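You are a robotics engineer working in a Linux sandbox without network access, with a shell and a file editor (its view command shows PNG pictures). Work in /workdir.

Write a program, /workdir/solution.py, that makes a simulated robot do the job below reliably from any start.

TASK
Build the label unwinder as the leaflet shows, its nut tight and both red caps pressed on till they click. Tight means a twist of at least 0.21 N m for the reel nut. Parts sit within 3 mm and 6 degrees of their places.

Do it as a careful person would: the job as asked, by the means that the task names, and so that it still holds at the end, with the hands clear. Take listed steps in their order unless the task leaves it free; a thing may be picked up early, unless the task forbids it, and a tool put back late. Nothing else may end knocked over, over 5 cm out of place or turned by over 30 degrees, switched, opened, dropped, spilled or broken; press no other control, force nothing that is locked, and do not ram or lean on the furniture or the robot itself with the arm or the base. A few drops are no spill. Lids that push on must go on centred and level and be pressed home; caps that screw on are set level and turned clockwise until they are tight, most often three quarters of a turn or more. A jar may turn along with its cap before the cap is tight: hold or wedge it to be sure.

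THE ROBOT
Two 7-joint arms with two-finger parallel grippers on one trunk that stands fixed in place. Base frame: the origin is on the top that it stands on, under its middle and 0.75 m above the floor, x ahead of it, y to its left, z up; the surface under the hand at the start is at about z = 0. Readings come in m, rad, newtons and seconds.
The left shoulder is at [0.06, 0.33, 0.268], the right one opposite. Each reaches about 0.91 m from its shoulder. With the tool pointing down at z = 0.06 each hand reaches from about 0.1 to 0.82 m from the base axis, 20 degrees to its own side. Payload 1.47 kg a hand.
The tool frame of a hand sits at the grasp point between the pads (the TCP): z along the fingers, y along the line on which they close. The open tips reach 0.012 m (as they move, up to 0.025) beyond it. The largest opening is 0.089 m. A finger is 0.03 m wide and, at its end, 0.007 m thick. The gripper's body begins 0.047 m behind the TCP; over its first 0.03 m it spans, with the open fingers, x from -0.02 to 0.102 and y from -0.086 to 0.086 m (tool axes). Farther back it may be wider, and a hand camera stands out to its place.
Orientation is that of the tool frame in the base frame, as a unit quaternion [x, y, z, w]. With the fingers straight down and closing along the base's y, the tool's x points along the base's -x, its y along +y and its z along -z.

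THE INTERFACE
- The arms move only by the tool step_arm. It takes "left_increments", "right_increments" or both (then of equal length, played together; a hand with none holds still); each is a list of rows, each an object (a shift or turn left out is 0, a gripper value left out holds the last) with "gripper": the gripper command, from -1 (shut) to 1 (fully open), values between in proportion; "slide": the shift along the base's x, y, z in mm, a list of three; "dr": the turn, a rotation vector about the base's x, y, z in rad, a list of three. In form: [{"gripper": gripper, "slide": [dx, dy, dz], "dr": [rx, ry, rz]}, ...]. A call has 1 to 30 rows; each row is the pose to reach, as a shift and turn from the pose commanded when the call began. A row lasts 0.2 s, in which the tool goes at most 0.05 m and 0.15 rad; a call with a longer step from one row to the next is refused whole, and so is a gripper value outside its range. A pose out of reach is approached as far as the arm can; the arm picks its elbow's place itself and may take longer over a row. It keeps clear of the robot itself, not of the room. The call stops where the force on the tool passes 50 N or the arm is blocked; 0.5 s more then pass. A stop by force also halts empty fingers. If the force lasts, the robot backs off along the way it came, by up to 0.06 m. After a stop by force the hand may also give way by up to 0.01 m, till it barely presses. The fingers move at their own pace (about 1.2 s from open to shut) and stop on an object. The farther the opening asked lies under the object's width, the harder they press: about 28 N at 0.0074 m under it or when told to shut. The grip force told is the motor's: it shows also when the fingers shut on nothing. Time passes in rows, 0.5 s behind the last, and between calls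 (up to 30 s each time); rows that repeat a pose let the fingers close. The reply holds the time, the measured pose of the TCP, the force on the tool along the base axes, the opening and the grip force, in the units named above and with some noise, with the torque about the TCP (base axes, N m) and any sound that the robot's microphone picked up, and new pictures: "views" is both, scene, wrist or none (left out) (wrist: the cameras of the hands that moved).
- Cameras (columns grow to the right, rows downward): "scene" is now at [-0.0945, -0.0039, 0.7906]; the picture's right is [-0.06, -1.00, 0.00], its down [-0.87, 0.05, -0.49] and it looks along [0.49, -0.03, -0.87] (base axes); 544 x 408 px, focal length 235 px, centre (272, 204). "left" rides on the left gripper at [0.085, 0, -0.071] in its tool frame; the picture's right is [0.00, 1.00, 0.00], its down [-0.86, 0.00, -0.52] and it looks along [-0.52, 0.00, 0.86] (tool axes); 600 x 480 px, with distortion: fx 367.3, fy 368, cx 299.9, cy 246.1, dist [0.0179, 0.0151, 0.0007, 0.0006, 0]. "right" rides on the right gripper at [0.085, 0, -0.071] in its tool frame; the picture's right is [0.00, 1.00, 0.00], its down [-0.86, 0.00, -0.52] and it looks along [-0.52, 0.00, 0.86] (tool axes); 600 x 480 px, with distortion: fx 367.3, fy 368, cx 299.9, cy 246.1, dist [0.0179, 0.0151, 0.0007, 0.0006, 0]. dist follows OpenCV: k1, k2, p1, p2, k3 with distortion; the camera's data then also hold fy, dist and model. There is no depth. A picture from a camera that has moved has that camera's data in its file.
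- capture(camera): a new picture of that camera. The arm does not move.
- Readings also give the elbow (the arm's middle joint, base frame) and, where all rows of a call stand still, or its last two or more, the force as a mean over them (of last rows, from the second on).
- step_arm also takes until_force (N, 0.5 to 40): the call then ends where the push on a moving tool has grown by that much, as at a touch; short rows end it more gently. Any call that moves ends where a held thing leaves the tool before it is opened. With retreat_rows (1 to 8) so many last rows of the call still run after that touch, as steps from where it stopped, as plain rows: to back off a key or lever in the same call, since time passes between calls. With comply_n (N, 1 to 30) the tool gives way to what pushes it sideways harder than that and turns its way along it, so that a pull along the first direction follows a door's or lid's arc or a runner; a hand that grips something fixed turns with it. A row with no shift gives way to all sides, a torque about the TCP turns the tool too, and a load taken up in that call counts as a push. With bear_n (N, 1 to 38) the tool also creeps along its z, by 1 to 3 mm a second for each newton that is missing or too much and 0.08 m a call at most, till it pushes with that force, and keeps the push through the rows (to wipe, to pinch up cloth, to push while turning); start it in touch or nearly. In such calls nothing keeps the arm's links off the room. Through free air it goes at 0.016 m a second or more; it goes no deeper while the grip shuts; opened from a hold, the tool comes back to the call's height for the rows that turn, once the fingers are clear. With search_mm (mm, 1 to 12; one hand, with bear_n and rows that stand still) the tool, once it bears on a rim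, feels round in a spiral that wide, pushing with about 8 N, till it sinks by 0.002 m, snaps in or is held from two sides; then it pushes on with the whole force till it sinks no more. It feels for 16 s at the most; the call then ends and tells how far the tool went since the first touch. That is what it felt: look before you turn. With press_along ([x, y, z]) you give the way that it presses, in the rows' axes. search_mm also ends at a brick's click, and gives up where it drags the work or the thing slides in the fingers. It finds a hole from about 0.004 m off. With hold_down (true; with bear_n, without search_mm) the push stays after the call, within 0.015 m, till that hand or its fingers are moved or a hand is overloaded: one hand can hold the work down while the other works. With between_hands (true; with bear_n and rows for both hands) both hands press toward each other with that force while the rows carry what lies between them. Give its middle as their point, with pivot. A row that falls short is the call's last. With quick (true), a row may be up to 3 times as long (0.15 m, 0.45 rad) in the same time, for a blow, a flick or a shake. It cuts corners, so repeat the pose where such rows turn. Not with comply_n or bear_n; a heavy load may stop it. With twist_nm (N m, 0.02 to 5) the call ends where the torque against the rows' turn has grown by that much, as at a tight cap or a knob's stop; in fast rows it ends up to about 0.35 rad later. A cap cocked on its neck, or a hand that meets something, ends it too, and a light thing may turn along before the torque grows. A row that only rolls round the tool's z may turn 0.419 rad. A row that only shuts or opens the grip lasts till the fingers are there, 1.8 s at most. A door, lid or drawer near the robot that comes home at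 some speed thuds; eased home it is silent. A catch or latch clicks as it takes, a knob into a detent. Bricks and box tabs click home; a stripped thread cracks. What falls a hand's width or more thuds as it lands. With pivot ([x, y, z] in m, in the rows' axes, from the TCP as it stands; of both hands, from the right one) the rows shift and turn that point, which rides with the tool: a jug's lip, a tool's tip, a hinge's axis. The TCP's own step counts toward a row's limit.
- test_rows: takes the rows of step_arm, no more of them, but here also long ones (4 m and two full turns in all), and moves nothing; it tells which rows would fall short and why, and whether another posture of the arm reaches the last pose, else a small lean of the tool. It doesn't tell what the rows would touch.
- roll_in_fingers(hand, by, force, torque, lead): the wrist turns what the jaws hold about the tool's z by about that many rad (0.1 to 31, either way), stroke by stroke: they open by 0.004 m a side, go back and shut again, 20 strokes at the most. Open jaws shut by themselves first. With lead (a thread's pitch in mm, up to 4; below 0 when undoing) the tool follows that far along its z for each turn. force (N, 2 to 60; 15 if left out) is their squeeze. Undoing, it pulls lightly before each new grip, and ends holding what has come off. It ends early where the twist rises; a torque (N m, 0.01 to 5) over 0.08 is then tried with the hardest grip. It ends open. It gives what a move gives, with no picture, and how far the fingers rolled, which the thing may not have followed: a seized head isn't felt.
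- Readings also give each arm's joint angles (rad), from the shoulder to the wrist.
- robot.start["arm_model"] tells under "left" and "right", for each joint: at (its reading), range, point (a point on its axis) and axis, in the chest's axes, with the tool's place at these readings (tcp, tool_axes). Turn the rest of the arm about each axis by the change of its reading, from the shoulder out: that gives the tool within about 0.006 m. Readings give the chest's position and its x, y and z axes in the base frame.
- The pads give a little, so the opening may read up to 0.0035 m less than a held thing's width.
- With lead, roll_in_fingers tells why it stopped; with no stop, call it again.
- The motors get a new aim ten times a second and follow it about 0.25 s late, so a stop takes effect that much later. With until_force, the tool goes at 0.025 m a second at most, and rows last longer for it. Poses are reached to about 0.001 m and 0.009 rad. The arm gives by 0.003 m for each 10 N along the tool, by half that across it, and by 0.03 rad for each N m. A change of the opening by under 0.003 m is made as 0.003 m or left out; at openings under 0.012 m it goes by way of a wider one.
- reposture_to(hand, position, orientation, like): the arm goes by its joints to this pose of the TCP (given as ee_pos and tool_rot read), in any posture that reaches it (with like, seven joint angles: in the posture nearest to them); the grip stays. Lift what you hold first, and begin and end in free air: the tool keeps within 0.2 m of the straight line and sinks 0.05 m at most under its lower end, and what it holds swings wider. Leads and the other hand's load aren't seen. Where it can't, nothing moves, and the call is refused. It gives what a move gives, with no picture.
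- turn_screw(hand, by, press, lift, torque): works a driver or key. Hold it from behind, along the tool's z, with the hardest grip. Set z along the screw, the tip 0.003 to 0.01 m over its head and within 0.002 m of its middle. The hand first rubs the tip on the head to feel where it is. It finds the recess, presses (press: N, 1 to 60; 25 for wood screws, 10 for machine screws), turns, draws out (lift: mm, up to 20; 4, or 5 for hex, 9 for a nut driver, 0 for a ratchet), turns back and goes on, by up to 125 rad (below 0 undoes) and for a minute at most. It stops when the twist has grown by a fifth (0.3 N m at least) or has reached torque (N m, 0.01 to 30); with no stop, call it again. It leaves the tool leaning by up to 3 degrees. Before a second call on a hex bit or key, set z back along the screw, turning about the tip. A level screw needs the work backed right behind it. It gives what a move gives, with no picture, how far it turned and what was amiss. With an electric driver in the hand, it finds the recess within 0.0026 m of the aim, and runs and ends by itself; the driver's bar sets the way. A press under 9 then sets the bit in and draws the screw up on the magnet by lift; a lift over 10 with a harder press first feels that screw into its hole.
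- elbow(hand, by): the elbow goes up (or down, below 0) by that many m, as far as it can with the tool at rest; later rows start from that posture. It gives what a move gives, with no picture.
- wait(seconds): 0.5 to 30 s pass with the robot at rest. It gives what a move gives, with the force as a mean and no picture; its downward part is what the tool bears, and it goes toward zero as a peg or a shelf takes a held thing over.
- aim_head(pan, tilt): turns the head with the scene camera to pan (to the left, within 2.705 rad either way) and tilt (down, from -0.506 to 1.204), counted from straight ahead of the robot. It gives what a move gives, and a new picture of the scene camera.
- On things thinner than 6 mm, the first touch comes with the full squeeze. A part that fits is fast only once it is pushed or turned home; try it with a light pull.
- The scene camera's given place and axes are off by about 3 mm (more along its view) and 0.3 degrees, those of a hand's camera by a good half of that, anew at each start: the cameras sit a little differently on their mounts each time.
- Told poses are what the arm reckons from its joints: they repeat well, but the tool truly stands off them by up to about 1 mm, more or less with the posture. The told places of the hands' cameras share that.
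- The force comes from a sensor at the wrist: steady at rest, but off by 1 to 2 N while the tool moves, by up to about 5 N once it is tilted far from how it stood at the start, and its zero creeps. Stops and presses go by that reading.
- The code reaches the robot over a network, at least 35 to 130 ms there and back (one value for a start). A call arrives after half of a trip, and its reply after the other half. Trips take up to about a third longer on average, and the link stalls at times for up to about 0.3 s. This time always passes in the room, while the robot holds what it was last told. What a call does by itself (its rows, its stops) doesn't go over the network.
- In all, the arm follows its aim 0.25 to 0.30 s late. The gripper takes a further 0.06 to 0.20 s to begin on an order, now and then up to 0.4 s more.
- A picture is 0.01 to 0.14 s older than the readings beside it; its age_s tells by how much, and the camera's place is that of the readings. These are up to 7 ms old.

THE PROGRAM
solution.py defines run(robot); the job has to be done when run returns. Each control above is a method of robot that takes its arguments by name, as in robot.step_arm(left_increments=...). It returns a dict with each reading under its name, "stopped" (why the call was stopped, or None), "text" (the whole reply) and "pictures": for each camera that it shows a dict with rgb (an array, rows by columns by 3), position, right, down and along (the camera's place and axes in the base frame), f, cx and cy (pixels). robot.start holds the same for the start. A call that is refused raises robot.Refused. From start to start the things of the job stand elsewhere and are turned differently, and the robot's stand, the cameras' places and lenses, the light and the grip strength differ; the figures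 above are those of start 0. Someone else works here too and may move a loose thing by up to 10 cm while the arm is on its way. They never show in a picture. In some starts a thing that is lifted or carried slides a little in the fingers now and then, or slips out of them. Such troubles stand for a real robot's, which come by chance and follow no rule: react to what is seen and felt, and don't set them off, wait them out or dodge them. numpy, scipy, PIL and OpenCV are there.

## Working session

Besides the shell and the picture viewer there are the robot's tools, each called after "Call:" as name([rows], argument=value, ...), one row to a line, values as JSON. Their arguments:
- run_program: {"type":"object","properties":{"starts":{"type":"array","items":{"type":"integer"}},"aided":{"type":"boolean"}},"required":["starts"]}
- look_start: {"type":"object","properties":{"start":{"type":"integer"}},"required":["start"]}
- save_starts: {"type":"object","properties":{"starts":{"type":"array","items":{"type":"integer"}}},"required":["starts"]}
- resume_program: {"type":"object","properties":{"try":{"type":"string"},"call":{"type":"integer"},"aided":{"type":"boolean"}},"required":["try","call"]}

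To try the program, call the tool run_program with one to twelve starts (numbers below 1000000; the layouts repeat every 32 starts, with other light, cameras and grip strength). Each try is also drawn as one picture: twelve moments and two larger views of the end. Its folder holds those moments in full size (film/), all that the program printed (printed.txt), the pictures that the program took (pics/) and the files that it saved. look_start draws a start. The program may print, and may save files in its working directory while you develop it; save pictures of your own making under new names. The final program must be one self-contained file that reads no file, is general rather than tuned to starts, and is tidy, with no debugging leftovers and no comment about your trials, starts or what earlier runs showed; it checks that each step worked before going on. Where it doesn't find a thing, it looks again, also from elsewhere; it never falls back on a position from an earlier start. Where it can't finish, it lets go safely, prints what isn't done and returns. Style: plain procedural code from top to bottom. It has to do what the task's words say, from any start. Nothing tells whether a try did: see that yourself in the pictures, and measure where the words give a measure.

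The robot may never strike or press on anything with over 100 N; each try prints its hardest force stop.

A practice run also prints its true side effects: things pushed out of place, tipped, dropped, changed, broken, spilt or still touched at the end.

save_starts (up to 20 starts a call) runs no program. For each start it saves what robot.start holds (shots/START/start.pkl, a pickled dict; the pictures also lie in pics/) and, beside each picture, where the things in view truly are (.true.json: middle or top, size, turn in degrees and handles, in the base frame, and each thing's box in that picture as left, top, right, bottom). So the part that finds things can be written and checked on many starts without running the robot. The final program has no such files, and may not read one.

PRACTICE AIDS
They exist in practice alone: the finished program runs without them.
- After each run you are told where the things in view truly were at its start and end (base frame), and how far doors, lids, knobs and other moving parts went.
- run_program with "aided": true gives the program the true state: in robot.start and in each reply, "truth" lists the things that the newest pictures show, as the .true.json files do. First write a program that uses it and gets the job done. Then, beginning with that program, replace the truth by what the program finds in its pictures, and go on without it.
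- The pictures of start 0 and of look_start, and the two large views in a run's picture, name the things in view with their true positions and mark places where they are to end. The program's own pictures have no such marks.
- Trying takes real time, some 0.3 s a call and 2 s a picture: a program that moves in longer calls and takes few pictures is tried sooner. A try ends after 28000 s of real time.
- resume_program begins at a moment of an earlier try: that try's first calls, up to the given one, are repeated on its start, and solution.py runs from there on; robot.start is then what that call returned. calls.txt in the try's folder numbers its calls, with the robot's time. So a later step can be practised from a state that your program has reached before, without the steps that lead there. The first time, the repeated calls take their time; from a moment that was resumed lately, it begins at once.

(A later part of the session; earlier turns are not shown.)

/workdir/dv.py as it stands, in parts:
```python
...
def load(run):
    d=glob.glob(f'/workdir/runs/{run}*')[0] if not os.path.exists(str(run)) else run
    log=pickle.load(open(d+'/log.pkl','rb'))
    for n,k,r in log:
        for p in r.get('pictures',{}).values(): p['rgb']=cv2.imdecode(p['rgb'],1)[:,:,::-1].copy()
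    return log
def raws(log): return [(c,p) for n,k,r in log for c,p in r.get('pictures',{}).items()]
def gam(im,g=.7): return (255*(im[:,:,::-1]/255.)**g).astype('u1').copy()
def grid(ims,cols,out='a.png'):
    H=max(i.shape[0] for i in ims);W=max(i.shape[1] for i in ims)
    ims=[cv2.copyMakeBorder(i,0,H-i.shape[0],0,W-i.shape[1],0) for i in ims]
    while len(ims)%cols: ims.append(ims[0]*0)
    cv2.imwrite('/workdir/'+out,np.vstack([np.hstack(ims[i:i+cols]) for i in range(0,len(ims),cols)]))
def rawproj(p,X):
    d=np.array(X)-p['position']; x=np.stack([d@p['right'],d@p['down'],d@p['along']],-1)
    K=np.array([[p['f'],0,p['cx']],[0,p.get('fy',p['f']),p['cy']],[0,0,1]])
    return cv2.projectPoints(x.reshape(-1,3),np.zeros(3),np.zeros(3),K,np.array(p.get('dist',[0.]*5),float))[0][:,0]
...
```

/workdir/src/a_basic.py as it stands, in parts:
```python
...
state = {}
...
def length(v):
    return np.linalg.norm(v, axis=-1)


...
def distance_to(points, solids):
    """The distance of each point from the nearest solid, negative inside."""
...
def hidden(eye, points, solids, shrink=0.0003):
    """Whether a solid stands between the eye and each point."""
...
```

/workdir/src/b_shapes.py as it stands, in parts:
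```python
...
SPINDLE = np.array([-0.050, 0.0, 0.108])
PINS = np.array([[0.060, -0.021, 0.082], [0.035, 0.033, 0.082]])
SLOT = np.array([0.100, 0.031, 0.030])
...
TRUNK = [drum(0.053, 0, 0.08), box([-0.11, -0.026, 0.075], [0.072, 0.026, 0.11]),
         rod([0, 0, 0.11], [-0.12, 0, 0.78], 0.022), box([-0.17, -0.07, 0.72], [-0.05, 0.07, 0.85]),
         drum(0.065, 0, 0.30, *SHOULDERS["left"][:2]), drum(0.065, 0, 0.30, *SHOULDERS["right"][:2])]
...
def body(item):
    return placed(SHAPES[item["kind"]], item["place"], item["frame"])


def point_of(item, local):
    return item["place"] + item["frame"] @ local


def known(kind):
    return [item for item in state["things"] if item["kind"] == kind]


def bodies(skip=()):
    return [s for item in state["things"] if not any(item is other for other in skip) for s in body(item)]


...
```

Call:
run_program(starts=[68,69,75,79,84,85,86,89,92,95,76,48], aided=true)

```text
start 68: the program ran to its end; ended at 88 s after 64 calls; force stops 0; side effects: none; picture: runs/009_start68/film.png
truly, at the start (base frame, m): unwinder base middle [0.299, -0.033, 0.054], turned -174.0 degrees; reel disc middle [0.315, 0.412, 0.019], turned 136.0 degrees; reel disc middle [0.346, 0.238, 0.019], turned -81.0 degrees; pickup label roll middle [0.237, 0.277, 0.029], turned -79.0 degrees; brass bush middle [0.209, 0.202, 0.012], turned 92.0 degrees; guide roller middle [0.453, -0.131, 0.036], turned -100.0 degrees; guide roller middle [0.475, -0.225, 0.036], turned -176.0 degrees; peel plate middle [0.461, -0.269, 0.038], turned -77.0 degrees; reel nut middle [0.313, -0.139, 0.012], turned 83.0 degrees; pin cap middle [0.325, -0.23, 0.008], turned -37.0 degrees; pin cap middle [0.408, -0.179, 0.016], turned 137.0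 degrees; unwinder leaflet middle [0.578, 0.078, 0.133], turned -74.0 degrees; reel board middle [0.297, 0.291, 0.004], turned -81.0 degrees; guide board middle [0.409, -0.22, 0.012], turned -77.0 degrees
truly, at the end (base frame, m): unwinder base middle [0.299, -0.033, 0.054], turned -174.0 degrees; reel disc middle [0.315, 0.412, 0.019], turned 136.0 degrees; reel disc middle [0.346, 0.238, 0.019], turned -81.0 degrees; pickup label roll middle [0.237, 0.277, 0.029], turned -79.0 degrees; brass bush middle [0.209, 0.202, 0.012], turned 92.0 degrees; guide roller middle [0.453, -0.131, 0.036], turned -100.0 degrees; guide roller middle [0.475, -0.225, 0.036], turned -176.0 degrees; peel plate middle [0.461, -0.269, 0.038], turned -77.0 degrees; reel nut middle [0.313, -0.139, 0.012], turned 83.0 degrees; pin cap middle [0.325, -0.23, 0.008], turned -37.0 degrees; pin cap middle [0.408, -0.179, 0.016], turned 137.0 degrees; guide board middle [0.409, -0.22, 0.012], turned -77.0 degrees; unwinder leaflet middle [0.578, 0.078, 0.133], turned -74.0 degrees
reel {'left': np.int64(22), 'right': np.int64(16)} {'left': np.int64(22), 'right': np.int64(22)}

start 69: the program ran to its end; ended at 81 s after 59 calls; force stops 0; side effects: none; picture: runs/009_start69/film.png
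truly, at the start (base frame, m): unwinder base middle [0.335, -0.102, 0.054], turned -43.0 degrees; reel disc middle [0.141, 0.153, 0.019], turned -44.0 degrees; reel disc middle [0.228, 0.071, 0.019], turned -44.0 degrees; pickup label roll middle [0.074, 0.082, 0.029], turned -44.0 degrees; brass bush middle [0.144, 0.014, 0.014], turned -102.0 degrees; guide roller middle [0.503, -0.165, 0.036], turned -107.0 degrees; guide roller middle [0.545, -0.214, 0.036], turned -22.0 degrees; peel plate middle [0.588, -0.29, 0.038], turned -45.0 degrees; reel nut middle [0.652, -0.279, 0.013], turned -66.0 degrees; pin cap middle [0.491, -0.346, 0.016], turned -163.0 degrees; pin cap middle [0.492, -0.258, 0.016], turned -170.0 degrees; unwinder leaflet middle [0.502, 0.063, 0.133], turned -45.0 degrees; right window handle middle [0.514, 0.289, 0.527], turned to 0.0 degrees (shut 0.0, open 90.0); guide board middle [0.517, -0.277, 0.012], turned -45.0 degrees; reel board middle [0.157, 0.083, 0.004], turned -44.0 degrees
truly, at the end (base frame, m): unwinder base middle [0.335, -0.102, 0.054], turned -43.0 degrees; reel disc middle [0.141, 0.153, 0.019], turned -44.0 degrees; reel disc middle [0.228, 0.071, 0.019], turned -44.0 degrees; pickup label roll middle [0.074, 0.082, 0.029], turned -44.0 degrees; brass bush middle [0.144, 0.014, 0.014], turned -102.0 degrees; guide roller middle [0.503, -0.165, 0.036], turned -107.0 degrees; guide roller middle [0.545, -0.214, 0.036], turned -22.0 degrees; peel plate middle [0.588, -0.29, 0.038], turned -45.0 degrees; reel nut middle [0.652, -0.279, 0.013], turned -66.0 degrees; pin cap middle [0.491, -0.346, 0.016], turned -163.0 degrees; pin cap middle [0.492, -0.258, 0.016], turned -170.0 degrees; guide board middle [0.517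, -0.277, 0.012], turned -45.0 degrees; right window handle middle [0.514, 0.289, 0.527], turned to 0.0 degrees (shut 0.0, open 90.0); unwinder leaflet middle [0.502, 0.063, 0.133], turned -45.0 degrees
truly, parts that move: right window handle turns from 0 (shut) to 90 (open) degrees: 0 at the start, 0 to 0 on the way, 0 at the end
reel {'left': np.int64(22), 'right': np.int64(22)} {'left': np.int64(22), 'right': np.int64(22)}

start 75: the program ran to its end; ended at 88 s after 62 calls; force stops 0; side effects: none; picture: runs/009_start75/film.png
truly, at the start (base frame, m): unwinder base middle [0.265, -0.187, 0.054], turned 13.0 degrees; reel disc middle [0.188, 0.145, 0.019], turned -57.0 degrees; reel disc middle [0.254, 0.045, 0.019], turned -57.0 degrees; pickup label roll middle [0.065, 0.149, 0.027], turned -143.0 degrees; brass bush middle [0.133, -0.002, 0.014], turned 2.0 degrees; guide roller middle [0.467, -0.312, 0.036], turned 66.0 degrees; guide roller middle [0.425, -0.333, 0.036], turned -105.0 degrees; peel plate middle [0.528, -0.389, 0.038], turned -56.0 degrees; reel nut middle [0.392, -0.287, 0.011], turned -94.0 degrees; pin cap middle [0.337, -0.324, 0.008], turned -78.0 degrees; pin cap middle [0.511, -0.448, 0.008], turned -107.0 degrees; unwinder leaflet middle [0.509, -0.019, 0.133], turned -59.0 degrees; reel board middle [0.188, 0.073, 0.004], turned -57.0 degrees; guide board middle [0.462, -0.361, 0.012], turned -56.0 degrees
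truly, at the end (base frame, m): unwinder base middle [0.265, -0.187, 0.054], turned 13.0 degrees; reel disc middle [0.188, 0.145, 0.019], turned -57.0 degrees; reel disc middle [0.254, 0.045, 0.019], turned -57.0 degrees; pickup label roll middle [0.065, 0.149, 0.027], turned -143.0 degrees; brass bush middle [0.133, -0.002, 0.014], turned 2.0 degrees; guide roller middle [0.467, -0.312, 0.036], turned 66.0 degrees; guide roller middle [0.425, -0.333, 0.036], turned -105.0 degrees; peel plate middle [0.528, -0.389, 0.038], turned -56.0 degrees; reel nut middle [0.392, -0.287, 0.011], turned -94.0 degrees; pin cap middle [0.337, -0.324, 0.008], turned -78.0 degrees; pin cap middle [0.511, -0.448, 0.008], turned -107.0 degrees; guide board middle [0.462, -0.361, 0.012], turned -56.0 degrees; unwinder leaflet middle [0.509, -0.019, 0.133], turned -59.0 degrees
reel {'left': np.int64(22), 'right': np.int64(22)} {'left': np.int64(22), 'right': np.int64(22)}

start 79: the simulator could not run this start; take another

start 84: the program ran to its end; ended at 74 s after 59 calls; force stops 0; side effects: none; picture: runs/009_start84/film.png
truly, at the start (base frame, m): unwinder base middle [0.245, -0.034, 0.054], turned -89.0 degrees; reel disc middle [0.324, 0.283, 0.019], turned -98.0 degrees; reel disc middle [0.308, 0.164, 0.019], turned -98.0 degrees; pickup label roll middle [0.227, 0.297, 0.029], turned -98.0 degrees; brass bush middle [0.229, 0.177, 0.014], turned 87.0 degrees; guide roller middle [0.247, -0.217, 0.036], turned -136.0 degrees; guide roller middle [0.2, -0.168, 0.022], turned -157.0 degrees; peel plate middle [0.287, -0.34, 0.038], turned -93.0 degrees; reel nut middle [0.261, -0.368, 0.016], turned 1.0 degrees; pin cap middle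 [0.326, -0.229, 0.016], turned 143.0 degrees; unwinder leaflet middle [0.491, -0.058, 0.133], turned -95.0 degrees; guide board middle [0.249, -0.278, 0.012], turned -93.0 degrees; reel board middle [0.277, 0.229, 0.004], turned -98.0 degrees
truly, at the end (base frame, m): unwinder base middle [0.245, -0.034, 0.054], turned -89.0 degrees; reel disc middle [0.324, 0.283, 0.019], turned -98.0 degrees; reel disc middle [0.308, 0.164, 0.019], turned -98.0 degrees; pickup label roll middle [0.227, 0.297, 0.029], turned -98.0 degrees; brass bush middle [0.229, 0.177, 0.014], turned 87.0 degrees; guide roller middle [0.247, -0.217, 0.036], turned -136.0 degrees; guide roller middle [0.2, -0.168, 0.022], turned -157.0 degrees; peel plate middle [0.287, -0.34, 0.038], turned -93.0 degrees; reel nut middle [0.261, -0.368, 0.016], turned 1.0 degrees; pin cap middle [0.2, -0.325, 0.016], turned 92.0 degrees; guide board middle [0.249, -0.278, 0.012], turned -93.0 degrees; unwinder leaflet middle [0.491, -0.058, 0.133], turned -95.0 degrees
truly, parts that move: right window handle turns from 0 (shut) to 90 (open) degrees: 0 at the start, 0 to 0 on the way, 0 at the end
reel {'left': np.int64(22), 'right': np.int64(22)} {'left': np.int64(22), 'right': np.int64(22)}

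start 85: the program ran to its end; ended at 86 s after 60 calls; force stops 0; side effects: none; picture: runs/009_start85/film.png
truly, at the start (base frame, m): unwinder base middle [0.328, -0.081, 0.054], turned -137.0 degrees; reel disc middle [0.123, 0.209, 0.019], turned 28.0 degrees; reel disc middle [0.237, 0.09, 0.019], turned -45.0 degrees; pickup label roll middle [0.146, 0.037, 0.029], turned 47.0 degrees; brass bush middle [0.006, 0.124, 0.011], turned 93.0 degrees; guide roller middle [0.518, -0.253, 0.036], turned -62.0 degrees; guide roller middle [0.453, -0.235, 0.036], turned -93.0 degrees; peel plate middle [0.595, -0.279, 0.038], turned -45.0 degrees; reel nut middle [0.506, -0.143, 0.009], turned -23.0 degrees; pin cap middle [0.646, -0.33, 0.008], turned -136.0 degrees; pin cap middle [0.496, -0.293, 0.016], turned -45.0 degrees; unwinder leaflet middle [0.508, 0.083, 0.133], turned -47.0 degrees; right window handle middle [0.526, 0.301, 0.527], turned to 0.0 degrees (shut 0.0, open 90.0); guide board middle [0.525, -0.265, 0.012], turned -45.0 degrees; reel board middle [0.166, 0.105, 0.004], turned -45.0 degrees
truly, at the end (base frame, m): unwinder base middle [0.328, -0.081, 0.054], turned -137.0 degrees; reel disc middle [0.123, 0.209, 0.019], turned 28.0 degrees; reel disc middle [0.237, 0.09, 0.019], turned -45.0 degrees; pickup label roll middle [0.146, 0.037, 0.029], turned 47.0 degrees; brass bush middle [0.006, 0.124, 0.011], turned 93.0 degrees; guide roller middle [0.518, -0.253, 0.036], turned -62.0 degrees; guide roller middle [0.453, -0.235, 0.036], turned -93.0 degrees; peel plate middle [0.595, -0.279, 0.038], turned -45.0 degrees; reel nut middle [0.506, -0.143, 0.009], turned -23.0 degrees; pin cap middle [0.646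, -0.33, 0.008], turned -136.0 degrees; pin cap middle [0.496, -0.293, 0.016], turned -45.0 degrees; guide board middle [0.525, -0.265, 0.012], turned -45.0 degrees; right window handle middle [0.526, 0.301, 0.527], turned to 0.0 degrees (shut 0.0, open 90.0); unwinder leaflet middle [0.508, 0.083, 0.133], turned -47.0 degrees
truly, parts that move: right window handle turns from 0 (shut) to 90 (open) degrees: 0 at the start, 0 to 0 on the way, 0 at the end
reel {'left': np.int64(22), 'right': np.int64(22)} {'left': np.int64(22), 'right': np.int64(22)}

start 86: the program ran to its end; ended at 88 s after 65 calls; force stops 0; side effects: none; picture: runs/009_start86/film.png
truly, at the start (base frame, m): unwinder base middle [0.39, -0.053, 0.054], turned -82.0 degrees; reel disc middle [0.384, 0.265, 0.019], turned -81.0 degrees; reel disc middle [0.402, 0.146, 0.019], turned -81.0 degrees; pickup label roll middle [0.287, 0.25, 0.029], turned -81.0 degrees; brass bush middle [0.215, 0.115, 0.006], turned -151.0 degrees; guide roller middle [0.482, -0.217, 0.036], turned 25.0 degrees; guide roller middle [0.37, -0.192, 0.018], turned -33.0 degrees; peel plate middle [0.475, -0.354, 0.038], turned -82.0 degrees; reel nut middle [0.398, -0.381, 0.016], turned 163.0 degrees; pin cap middle [0.431, -0.247, 0.016], turned -143.0 degrees; pin cap middle [0.511, -0.296, 0.008], turned -20.0 degrees; unwinder leaflet middle [0.621, -0.029, 0.133], turned -78.0 degrees; reel board middle [0.354, 0.199, 0.004], turned -81.0 degrees; guide board middle [0.427, -0.3, 0.012], turned -82.0 degrees
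truly, at the end (base frame, m): unwinder base middle [0.39, -0.053, 0.054], turned -82.0 degrees; reel disc middle [0.384, 0.265, 0.019], turned -81.0 degrees; reel disc middle [0.402, 0.146, 0.019], turned -81.0 degrees; pickup label roll middle [0.287, 0.25, 0.029], turned -81.0 degrees; brass bush middle [0.215, 0.115, 0.006], turned -151.0 degrees; guide roller middle [0.482, -0.217, 0.036], turned 25.0 degrees; guide roller middle [0.37, -0.192, 0.018], turned -33.0 degrees; peel plate middle [0.475, -0.354, 0.038], turned -82.0 degrees; reel nut middle [0.398, -0.381, 0.016], turned 163.0 degrees; pin cap middle [0.511, -0.296, 0.008], turned -20.0 degrees; guide board middle [0.427, -0.3, 0.012], turned -82.0 degrees; unwinder leaflet middle [0.621, -0.029, 0.133], turned -78.0 degrees
reel {'left': np.int64(22), 'right': np.int64(21)} {'left': np.int64(22), 'right': np.int64(22)}

start 89: the program ran to its end; ended at 93 s after 61 calls; force stops 0; side effects: none; picture: runs/009_start89/film.png
truly, at the start (base frame, m): unwinder base middle [0.332, -0.166, 0.054], turned -54.0 degrees; reel disc middle [0.192, 0.131, 0.019], turned -56.0 degrees; reel disc middle [0.259, 0.031, 0.019], turned -56.0 degrees; pickup label roll middle [0.111, 0.076, 0.029], turned -56.0 degrees; brass bush middle [0.136, -0.034, 0.013], turned -115.0 degrees; guide roller middle [0.596, -0.453, 0.009], turned -150.0 degrees; guide roller middle [0.357, -0.357, 0.036], turned 41.0 degrees; peel plate middle [0.527, -0.415, 0.038], turned -58.0 degrees; reel nut middle [0.479, -0.402, 0.016], turned -165.0 degrees; pin cap middle [0.404, -0.304, 0.008], turned -153.0 degrees; pin cap middle [0.479, -0.472, 0.016], turned -169.0 degrees; right window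 handle middle [0.588, 0.166, 0.527], turned to 0.0 degrees (shut 0.0, open 90.0); guide board middle [0.461, -0.385, 0.012], turned -58.0 degrees; unwinder leaflet middle [0.525, -0.053, 0.133], turned -58.0 degrees; reel board middle [0.193, 0.059, 0.004], turned -56.0 degrees
truly, at the end (base frame, m): unwinder base middle [0.332, -0.166, 0.054], turned -54.0 degrees; reel disc middle [0.192, 0.131, 0.019], turned -56.0 degrees; reel disc middle [0.259, 0.031, 0.019], turned -56.0 degrees; pickup label roll middle [0.111, 0.076, 0.029], turned -56.0 degrees; brass bush middle [0.136, -0.034, 0.013], turned -115.0 degrees; guide roller middle [0.596, -0.453, 0.009], turned -150.0 degrees; guide roller middle [0.357, -0.357, 0.036], turned 41.0 degrees; peel plate middle [0.527, -0.415, 0.038], turned -58.0 degrees; reel nut middle [0.479, -0.402, 0.016], turned -165.0 degrees; pin cap middle [0.404, -0.304, 0.008], turned -153.0 degrees; pin cap middle [0.479, -0.472, 0.016], turned -169.0 degrees; guide board middle [0.461, -0.385, 0.012], turned -58.0 degrees; unwinder leaflet middle [0.525, -0.053, 0.133], turned -58.0 degrees; right window handle middle [0.588, 0.166, 0.527], turned to 0.0 degrees (shut 0.0, open 90.0)
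truly, parts that move: right window handle turns from 0 (shut) to 90 (open) degrees: 0 at the start, 0 to 0 on the way, 0 at the end
reel {'left': np.int64(22), 'right': np.int64(22)} {'left': np.int64(22), 'right': np.int64(22)}

start 92: the program ran to its end; ended at 79 s after 57 calls; force stops 0; side effects: none; picture: runs/009_start92/film.png
truly, at the start (base frame, m): unwinder base middle [0.418, -0.181, 0.054], turned -160.0 degrees; reel disc middle [0.195, 0.083, 0.019], turned -32.0 degrees; reel disc middle [0.297, 0.02, 0.019], turned -32.0 degrees; pickup label roll middle [0.143, 0.0, 0.029], turned -32.0 degrees; brass bush middle [0.201, -0.145, 0.006], turned -86.0 degrees; guide roller middle [0.533, -0.245, 0.009], turned 98.0 degrees; guide roller middle [0.71, -0.202, 0.036], turned 117.0 degrees; peel plate middle [0.739, -0.244, 0.038], turned -30.0 degrees; reel nut middle [0.714, -0.342, 0.016], turned 107.0 degrees; pin cap middle [0.768, -0.27, 0.008], turned -111.0 degrees; pin cap middle [0.545, -0.288, 0.008], turned 145.0 degrees; unwinder leaflet middle [0.54, 0.091, 0.133], turned -28.0 degrees; right window handle middle [0.519, 0.297, 0.527], turned to 0.0 degrees (shut 0.0, open 90.0); reel board middle [0.225, 0.017, 0.004], turned -32.0 degrees
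truly, at the end (base frame, m): unwinder base middle [0.418, -0.181, 0.054], turned -160.0 degrees; reel disc middle [0.195, 0.083, 0.019], turned -32.0 degrees; reel disc middle [0.297, 0.02, 0.019], turned -32.0 degrees; pickup label roll middle [0.143, 0.0, 0.029], turned -32.0 degrees; brass bush middle [0.201, -0.145, 0.006], turned -86.0 degrees; guide roller middle [0.533, -0.245, 0.009], turned 98.0 degrees; guide roller middle [0.71, -0.202, 0.036], turned 117.0 degrees; peel plate middle [0.739, -0.244, 0.038], turned -30.0 degrees; reel nut middle [0.714, -0.342, 0.016], turned 107.0 degrees; pin cap middle [0.768, -0.27, 0.008], turned -111.0 degrees; pin cap middle [0.545, -0.288, 0.008], turned 145.0 degrees; guide board middle [0.667, -0.249, 0.012], turned -30.0 degrees; right window handle middle [0.519, 0.297, 0.527], turned to 0.0 degrees (shut 0.0, open 90.0); unwinder leaflet middle [0.54, 0.091, 0.133], turned -28.0 degrees
truly, parts that move: right window handle turns from 0 (shut) to 90 (open) degrees: 0 at the start, 0 to 0 on the way, 0 at the end
reel {'left': np.int64(0), 'right': np.int64(22)} {'left': np.int64(22), 'right': np.int64(22)}

start 95: the program ran to its end; ended at 90 s after 63 calls; force stops 0; side effects: none; picture: runs/009_start95/film.png
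truly, at the start (base frame, m): unwinder base middle [0.313, -0.159, 0.054], turned -44.0 degrees; reel disc middle [0.128, 0.194, 0.017], turned 41.0 degrees; reel disc middle [0.215, 0.012, 0.019], turned 132.0 degrees; pickup label roll middle [0.089, 0.075, 0.029], turned -53.0 degrees; brass bush middle [0.132, -0.034, 0.014], turned -150.0 degrees; guide roller middle [0.47, -0.307, 0.036], turned 105.0 degrees; guide roller middle [0.378, -0.419, 0.009], turned -56.0 degrees; peel plate middle [0.545, -0.376, 0.038], turned -53.0 degrees; reel nut middle [0.358, -0.333, 0.012], turned 133.0 degrees; pin cap middle [0.495, -0.362, 0.016], turned 3.0 degrees; pin cap middle [0.497, -0.264, 0.016], turned 60.0 degrees; unwinder leaflet middle [0.483, 0.008, 0.133], turned -53.0 degrees; reel board middle [0.171, 0.062, 0.004], turned -53.0 degrees; right window handle middle [0.554, 0.209, 0.527], turned to 0.0 degrees (shut 0.0, open 90.0); guide board middle [0.477, -0.352, 0.012], turned -53.0 degrees
truly, at the end (base frame, m): unwinder base middle [0.313, -0.159, 0.054], turned -44.0 degrees; reel disc middle [0.128, 0.194, 0.017], turned 41.0 degrees; reel disc middle [0.215, 0.012, 0.019], turned 132.0 degrees; pickup label roll middle [0.089, 0.075, 0.029], turned -53.0 degrees; brass bush middle [0.132, -0.034, 0.014], turned -150.0 degrees; guide roller middle [0.47, -0.307, 0.036], turned 105.0 degrees; guide roller middle [0.378, -0.419, 0.009], turned -56.0 degrees; peel plate middle [0.545, -0.376, 0.038], turned -53.0 degrees; reel nut middle [0.358, -0.333, 0.012], turned 133.0 degrees; pin cap middle [0.495, -0.362, 0.016], turned 3.0 degrees; pin cap middle [0.497, -0.264, 0.016], turned 60.0 degrees; guide board middle [0.477, -0.352, 0.012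], turned -53.0 degrees; right window handle middle [0.554, 0.209, 0.527], turned to 0.0 degrees (shut 0.0, open 90.0); unwinder leaflet middle [0.483, 0.008, 0.133], turned -53.0 degrees
truly, parts that move: right window handle turns from 0 (shut) to 90 (open) degrees: 0 at the start, 0 to 0 on the way, 0 at the end
reel {'left': np.int64(22), 'right': np.int64(22)} {'left': np.int64(22), 'right': np.int64(22)}

start 76: the program ran to its end; ended at 78 s after 61 calls; force stops 0; side effects: none; picture: runs/009_start76/film.png
truly, at the start (base frame, m): unwinder base middle [0.235, -0.036, 0.054], turned 139.0 degrees; reel disc middle [0.341, 0.291, 0.019], turned -96.0 degrees; reel disc middle [0.329, 0.171, 0.019], turned -96.0 degrees; pickup label roll middle [0.244, 0.3, 0.029], turned -96.0 degrees; brass bush middle [0.196, 0.17, 0.014], turned -83.0 degrees; guide roller middle [0.257, -0.405, 0.009], turned 179.0 degrees; guide roller middle [0.146, -0.275, 0.009], turned 57.0 degrees; peel plate middle [0.288, -0.338, 0.038], turned -94.0 degrees; reel nut middle [0.316, -0.29, 0.016], turned 176.0 degrees; pin cap middle [0.217, -0.185, 0.016], turned 86.0 degrees; unwinder leaflet middle [0.499, -0.022, 0.133], turned -94.0 degrees; reel board middle [0.295, 0.235, 0.004], turned -96.0 degrees; guide board middle [0.253, -0.275, 0.012], turned -94.0 degrees
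truly, at the end (base frame, m): unwinder base middle [0.235, -0.036, 0.054], turned 139.0 degrees; reel disc middle [0.341, 0.291, 0.019], turned -96.0 degrees; reel disc middle [0.329, 0.171, 0.019], turned -96.0 degrees; pickup label roll middle [0.244, 0.3, 0.029], turned -96.0 degrees; brass bush middle [0.196, 0.17, 0.014], turned -83.0 degrees; guide roller middle [0.257, -0.405, 0.009], turned 179.0 degrees; guide roller middle [0.146, -0.275, 0.009], turned 57.0 degrees; peel plate middle [0.288, -0.338, 0.038], turned -94.0 degrees; reel nut middle [0.316, -0.29, 0.016], turned 176.0 degrees; pin cap middle [0.217, -0.185, 0.016], turned 86.0 degrees; pin cap middle [0.158, -0.188, 0.008], turned 84.0 degrees; guide board middle [0.253, -0.275, 0.012], turned -94.0 degrees; unwinder leaflet middle [0.499, -0.022, 0.133], turned -94.0 degrees
truly, parts that move: right window handle turns from 0 (shut) to 90 (open) degrees: 0 at the start, 0 to 0 on the way, 0 at the end
reel {'left': np.int64(22), 'right': np.int64(22)} {'left': np.int64(22), 'right': np.int64(21)}

start 48: the program ran to its end; ended at 84 s after 64 calls; force stops 0; side effects: none; picture: runs/009_start48/film.png
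truly, at the start (base frame, m): unwinder base middle [0.372, -0.108, 0.054], turned -61.0 degrees; reel disc middle [0.132, 0.198, 0.019], turned 43.0 degrees; reel disc middle [0.251, 0.079, 0.019], turned -48.0 degrees; pickup label roll middle [0.098, 0.103, 0.029], turned -48.0 degrees; brass bush middle [0.162, 0.044, 0.014], turned -141.0 degrees; guide roller middle [0.496, -0.273, 0.036], turned 14.0 degrees; guide roller middle [0.554, -0.169, 0.028], turned 55.0 degrees; peel plate middle [0.606, -0.313, 0.038], turned -51.0 degrees; reel nut middle [0.55, -0.287, 0.016], turned -75.0 degrees; pin cap middle [0.421, -0.28, 0.008], turned -51.0 degrees; pin cap middle [0.601, -0.219, 0.008], turned 97.0 degrees; unwinder leaflet middle [0.516, 0.075, 0.133], turned -47.0 degrees; guide board middle [0.537, -0.291, 0.012], turned -51.0 degrees; reel board middle [0.181, 0.097, 0.004], turned -48.0 degrees
truly, at the end (base frame, m): unwinder base middle [0.372, -0.108, 0.054], turned -61.0 degrees; reel disc middle [0.132, 0.198, 0.019], turned 43.0 degrees; reel disc middle [0.251, 0.079, 0.019], turned -48.0 degrees; pickup label roll middle [0.098, 0.103, 0.029], turned -48.0 degrees; brass bush middle [0.162, 0.044, 0.014], turned -141.0 degrees; guide roller middle [0.496, -0.273, 0.036], turned 14.0 degrees; guide roller middle [0.554, -0.169, 0.028], turned 55.0 degrees; peel plate middle [0.606, -0.313, 0.038], turned -51.0 degrees; reel nut middle [0.55, -0.287, 0.016], turned -75.0 degrees; pin cap middle [0.601, -0.219, 0.008], turned 97.0 degrees; guide board middle [0.537, -0.291, 0.012], turned -51.0 degrees; unwinder leaflet middle [0.516, 0.075, 0.133], turned -47.0 degrees
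reel {'left': np.int64(22), 'right': np.int64(21)} {'left': np.int64(22), 'right': np.int64(22)}
```

```bash
cd /workdir
cat >> dv.py <<'E'
DATA=sorted(glob.glob('/workdir/runs/00[89]_start*'))
DATA=[d for d in DATA if os.path.exists(d+'/tags.pkl')]
def dataset(d):
    log=load(d); tags,th=pickle.load(open(d+'/tags.pkl','rb')); P=raws(log)[3:]
    state.update(reading=log[0][2],arm_model=log[0][2]['arm_model'],chest=np.array([0,0,.268]),things=th,load=dict(left=None,right=None))
    return [(t if t!='scene' else ('scene',None),c,p) for t,(c,p) in zip(tags,P)],th
def crop(p,X,r,z):
    u=rawproj(p,[X])[0]; return cv2.resize(cv2.getRectSubPix(gam(p['rgb']),(2*r,2*r),(float(u[0]),float(u[1]))),None,fx=z,fy=z,interpolation=cv2.INTER_CUBIC)
E
python3 - <<'E'
from dv import *
rows={k:[] for k in('cap','nut','bush','sp','pin','slot')}
for d in DATA:
    D,th=dataset(d)
    for (k,t),c,p in D:
        if k=='cap':
            it=[x for x in th if x['kind']=='cap' and length(x['place']-t)<.002][0]
            if it['tilt']>45 or len(rows['cap'])<4: rows['cap'].append(crop(p,t,25,3))
        if k in('nut','bush'): rows[k].append(crop(p,t,50,1.5))
    b=known('base')[0]; p=[p for (k,t),c,p in D if k=='base'][1]
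    rows['sp'].append(crop(p,point_of(b,SPINDLE-[0,0,.006]),25,3)); rows['pin'].append(crop(p,point_of(b,PINS[0]-[0,0,.004]),19,4)[:150,:150]); rows['slot'].append(crop(p,point_of(b,SLOT),50,1.5))
grid(rows['cap'][:12]+rows['nut'][:24]+rows['bush'][:24]+rows['sp'][:12]+rows['pin'][:12]+rows['slot'][:12],12)
E
```

```text
(no output)
```

View /workdir/a.png

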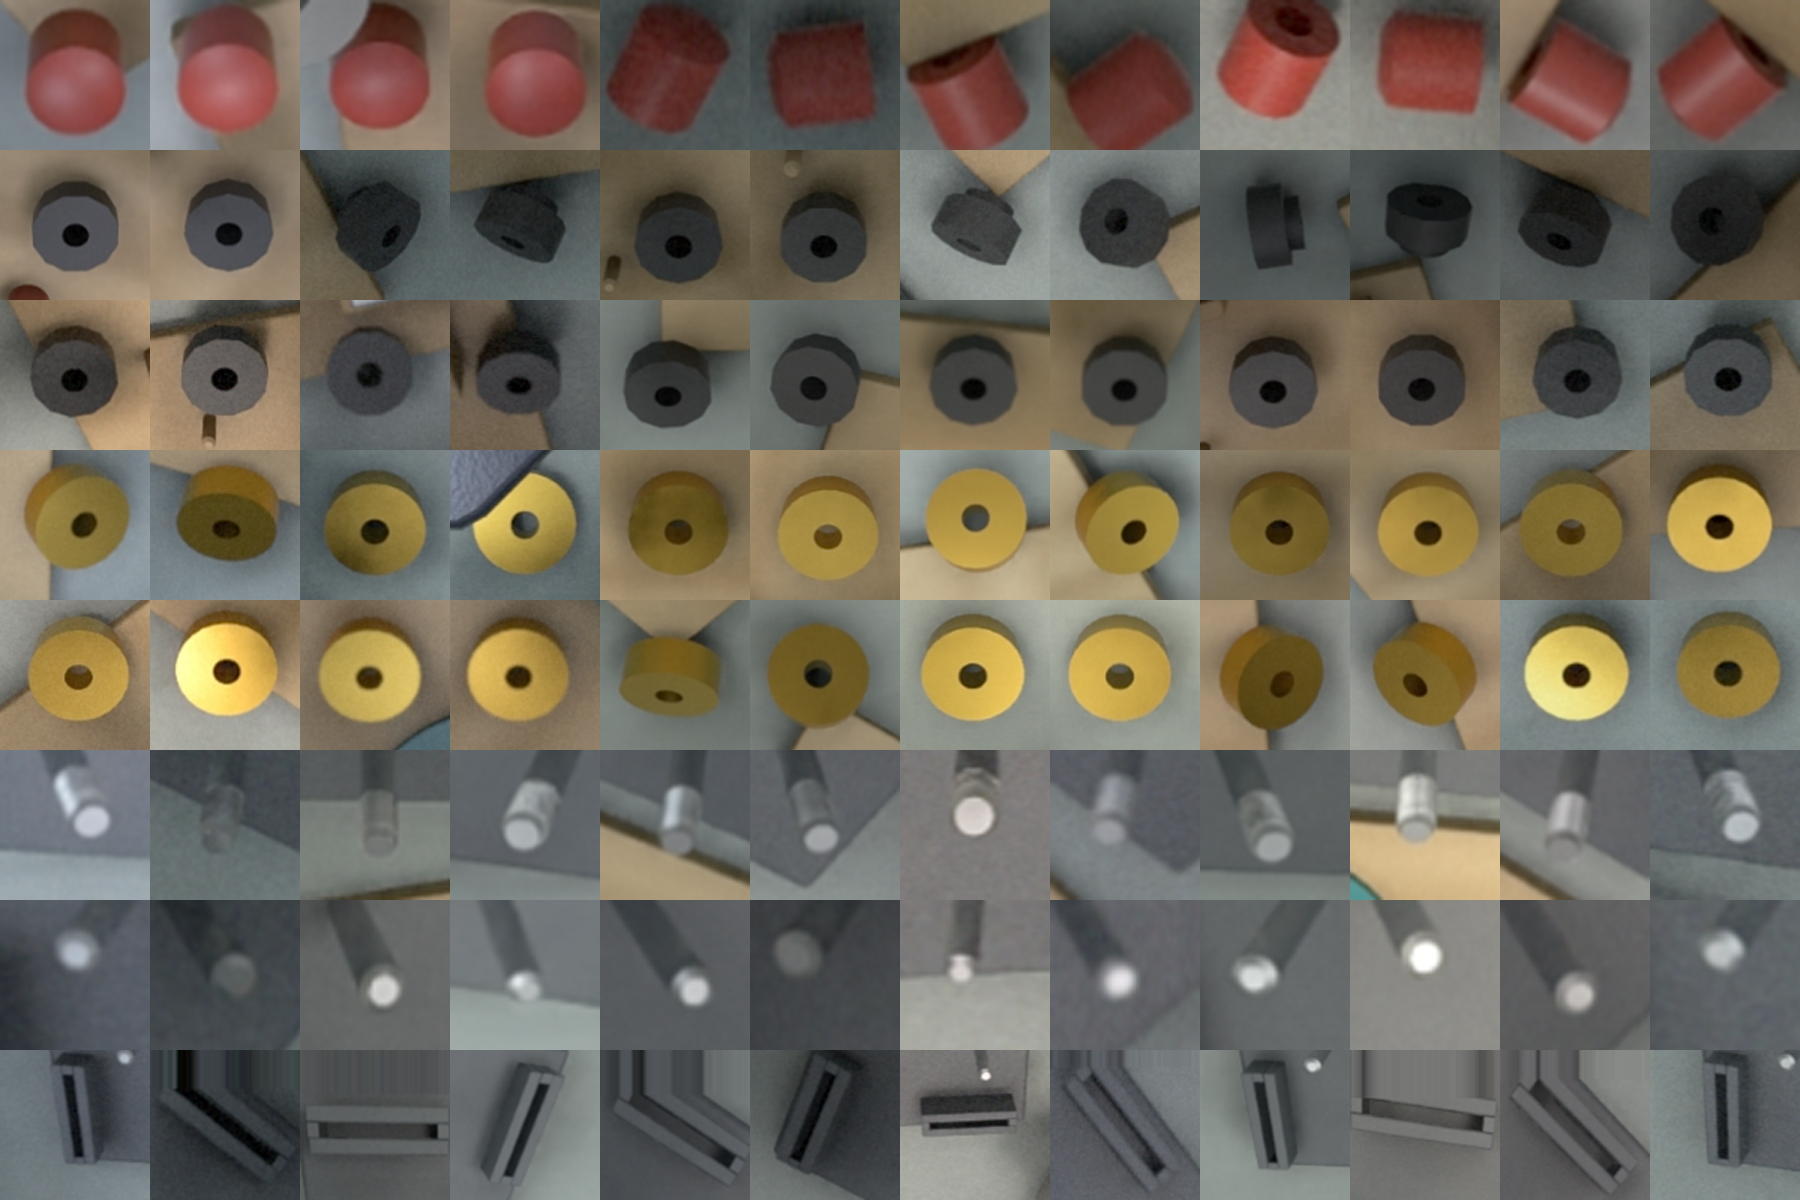

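```bash
cd /workdir; cat > stat.py <<'E'
from dv import *
S={}
for d in DATA:
    D,th=dataset(d)
    for (k,t),c,p in D:
        rgb=cv2.GaussianBlur(p['rgb'].astype('f4'),(0,0),1.0); lg=np.log(rgb+4); T=np.dstack([lg.mean(2),lg[...,0]-lg[...,1],lg[...,2]-lg[...,1]])
        H,W=T.shape[:2]; st=6 if c!='scene' else 2
        U,V=np.meshgrid(np.arange(3,W,st),np.arange(3,H if c=='scene' else 295,st)); U=U.ravel();V=V.ravel()
        K=np.array([[p['f'],0,p['cx']],[0,p.get('fy',p['f']),p['cy']],[0,0,1]])
        x=cv2.undistortPoints(np.stack([U,V],1)[:,None].astype(float),K,np.array(p.get('dist',[0.]*5),float))[:,0]
        r=x[:,:1]*p['right']+x[:,1:]*p['down']+p['along']; e=np.array(p['position']); ok=r[:,2]<-.2; r=r[ok];U=U[ok];V=V[ok]
        G=e-r*(e[2]/r[:,2:]); hit={i:hidden(e,G,body(it),-.004) for i,it in enumerate(th)}; tr=hidden(e,G,TRUNK,-.01)
        tab=~np.any(list(hit.values()),0)&~tr&(distance_to(G,bodies())<.1)
        if tab.sum()<30: continue
        ref=np.median(T[V[tab],U[tab]],0); cam='s' if c=='scene' else 'h'
        S.setdefault(('ref',cam),[]).append(ref[None]); S.setdefault(('table',cam),[]).append(T[V[tab],U[tab]]-ref)
        for i,it in enumerate(th):
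            if it['tilt']>0 or it['kind']=='plate': continue
            m=hidden(e,G,body(it),.003 if it['kind'] in('cap','nut','roller','bush','roll') else .0012)&~tr
            for j,o in enumerate(th):
                if j!=i and ('board' not in o['kind']): m&=~hit[j]
            S.setdefault((it['kind'],cam),[]).append(T[V[m],U[m]]-ref)
for k in sorted(S):
    v=np.vstack(S[k]); 
    if len(v): print(k,len(v),*[n+str(np.percentile(v[:,i],[3,20,50,80,97]).round(2)) for i,n in enumerate('Lab')])
E
mv stat.py colstat.py; python3 colstat.py
```

```text
('base', 'h') 120701 L[-1.29 -0.63 -0.43 -0.3  -0.1 ] a[-0.03  0.01  0.03  0.04  0.06] b[0.02 0.05 0.07 0.08 0.09]
('bush', 'h') 2353 L[-1.78 -0.64 -0.29  0.18  0.52] a[0.2  0.3  0.33 0.36 0.53] b[-1.46 -1.06 -1.   -0.94 -0.72]
('cap', 'h') 2339 L[-1.39 -0.81 -0.48 -0.26 -0.  ] a[0.64 0.8  0.91 1.02 1.14] b[-0.44 -0.13 -0.07 -0.03  0.  ]
('disc', 'h') 87560 L[-1.14 -0.48 -0.28 -0.12  0.28] a[-0.92 -0.61 -0.48 -0.35 -0.2 ] b[0.03 0.06 0.07 0.08 0.09]
('guide board', 'h') 225609 L[-0.68 -0.29 -0.08  0.11  0.42] a[0.22 0.24 0.26 0.27 0.29] b[-0.37 -0.32 -0.29 -0.27 -0.22]
('leaflet', 'h') 60799 L[-1.42 -0.99 -0.29  0.07  0.41] a[-0.61  0.03  0.08  0.1   0.12] b[-0.07 -0.05 -0.03  0.01  0.04]
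('nut', 'h') 2264 L[-2.68 -1.27 -0.75 -0.58 -0.18] a[0.02 0.06 0.07 0.1  0.21] b[-0.18  0.02  0.04  0.05  0.07]
('reel board', 'h') 152836 L[-0.45 -0.15  0.02  0.19  0.61] a[0.21 0.22 0.24 0.26 0.28] b[-0.35 -0.32 -0.29 -0.27 -0.23]
('ref', 'h') 361 L[4.07 4.38 4.6  4.77 4.98] a[-0.13 -0.1  -0.09 -0.07 -0.01] b[-0.09 -0.06 -0.02  0.02  0.05]
('roll', 'h') 17264 L[-2.01 -0.72  0.24  0.44  0.63] a[-0.21  0.1   0.11  0.23  0.43] b[-0.58 -0.3  -0.09 -0.08 -0.03]
('roller', 'h') 8066 L[-0.88 -0.31 -0.06  0.26  0.56] a[0.04 0.07 0.09 0.12 0.18] b[-0.18 -0.12 -0.07 -0.03 -0.01]
('table', 'h') 756722 L[-0.41 -0.14  0.    0.11  0.32] a[-0.03 -0.01  0.    0.01  0.02] b[-0.02 -0.01  0.    0.01  0.02]
```

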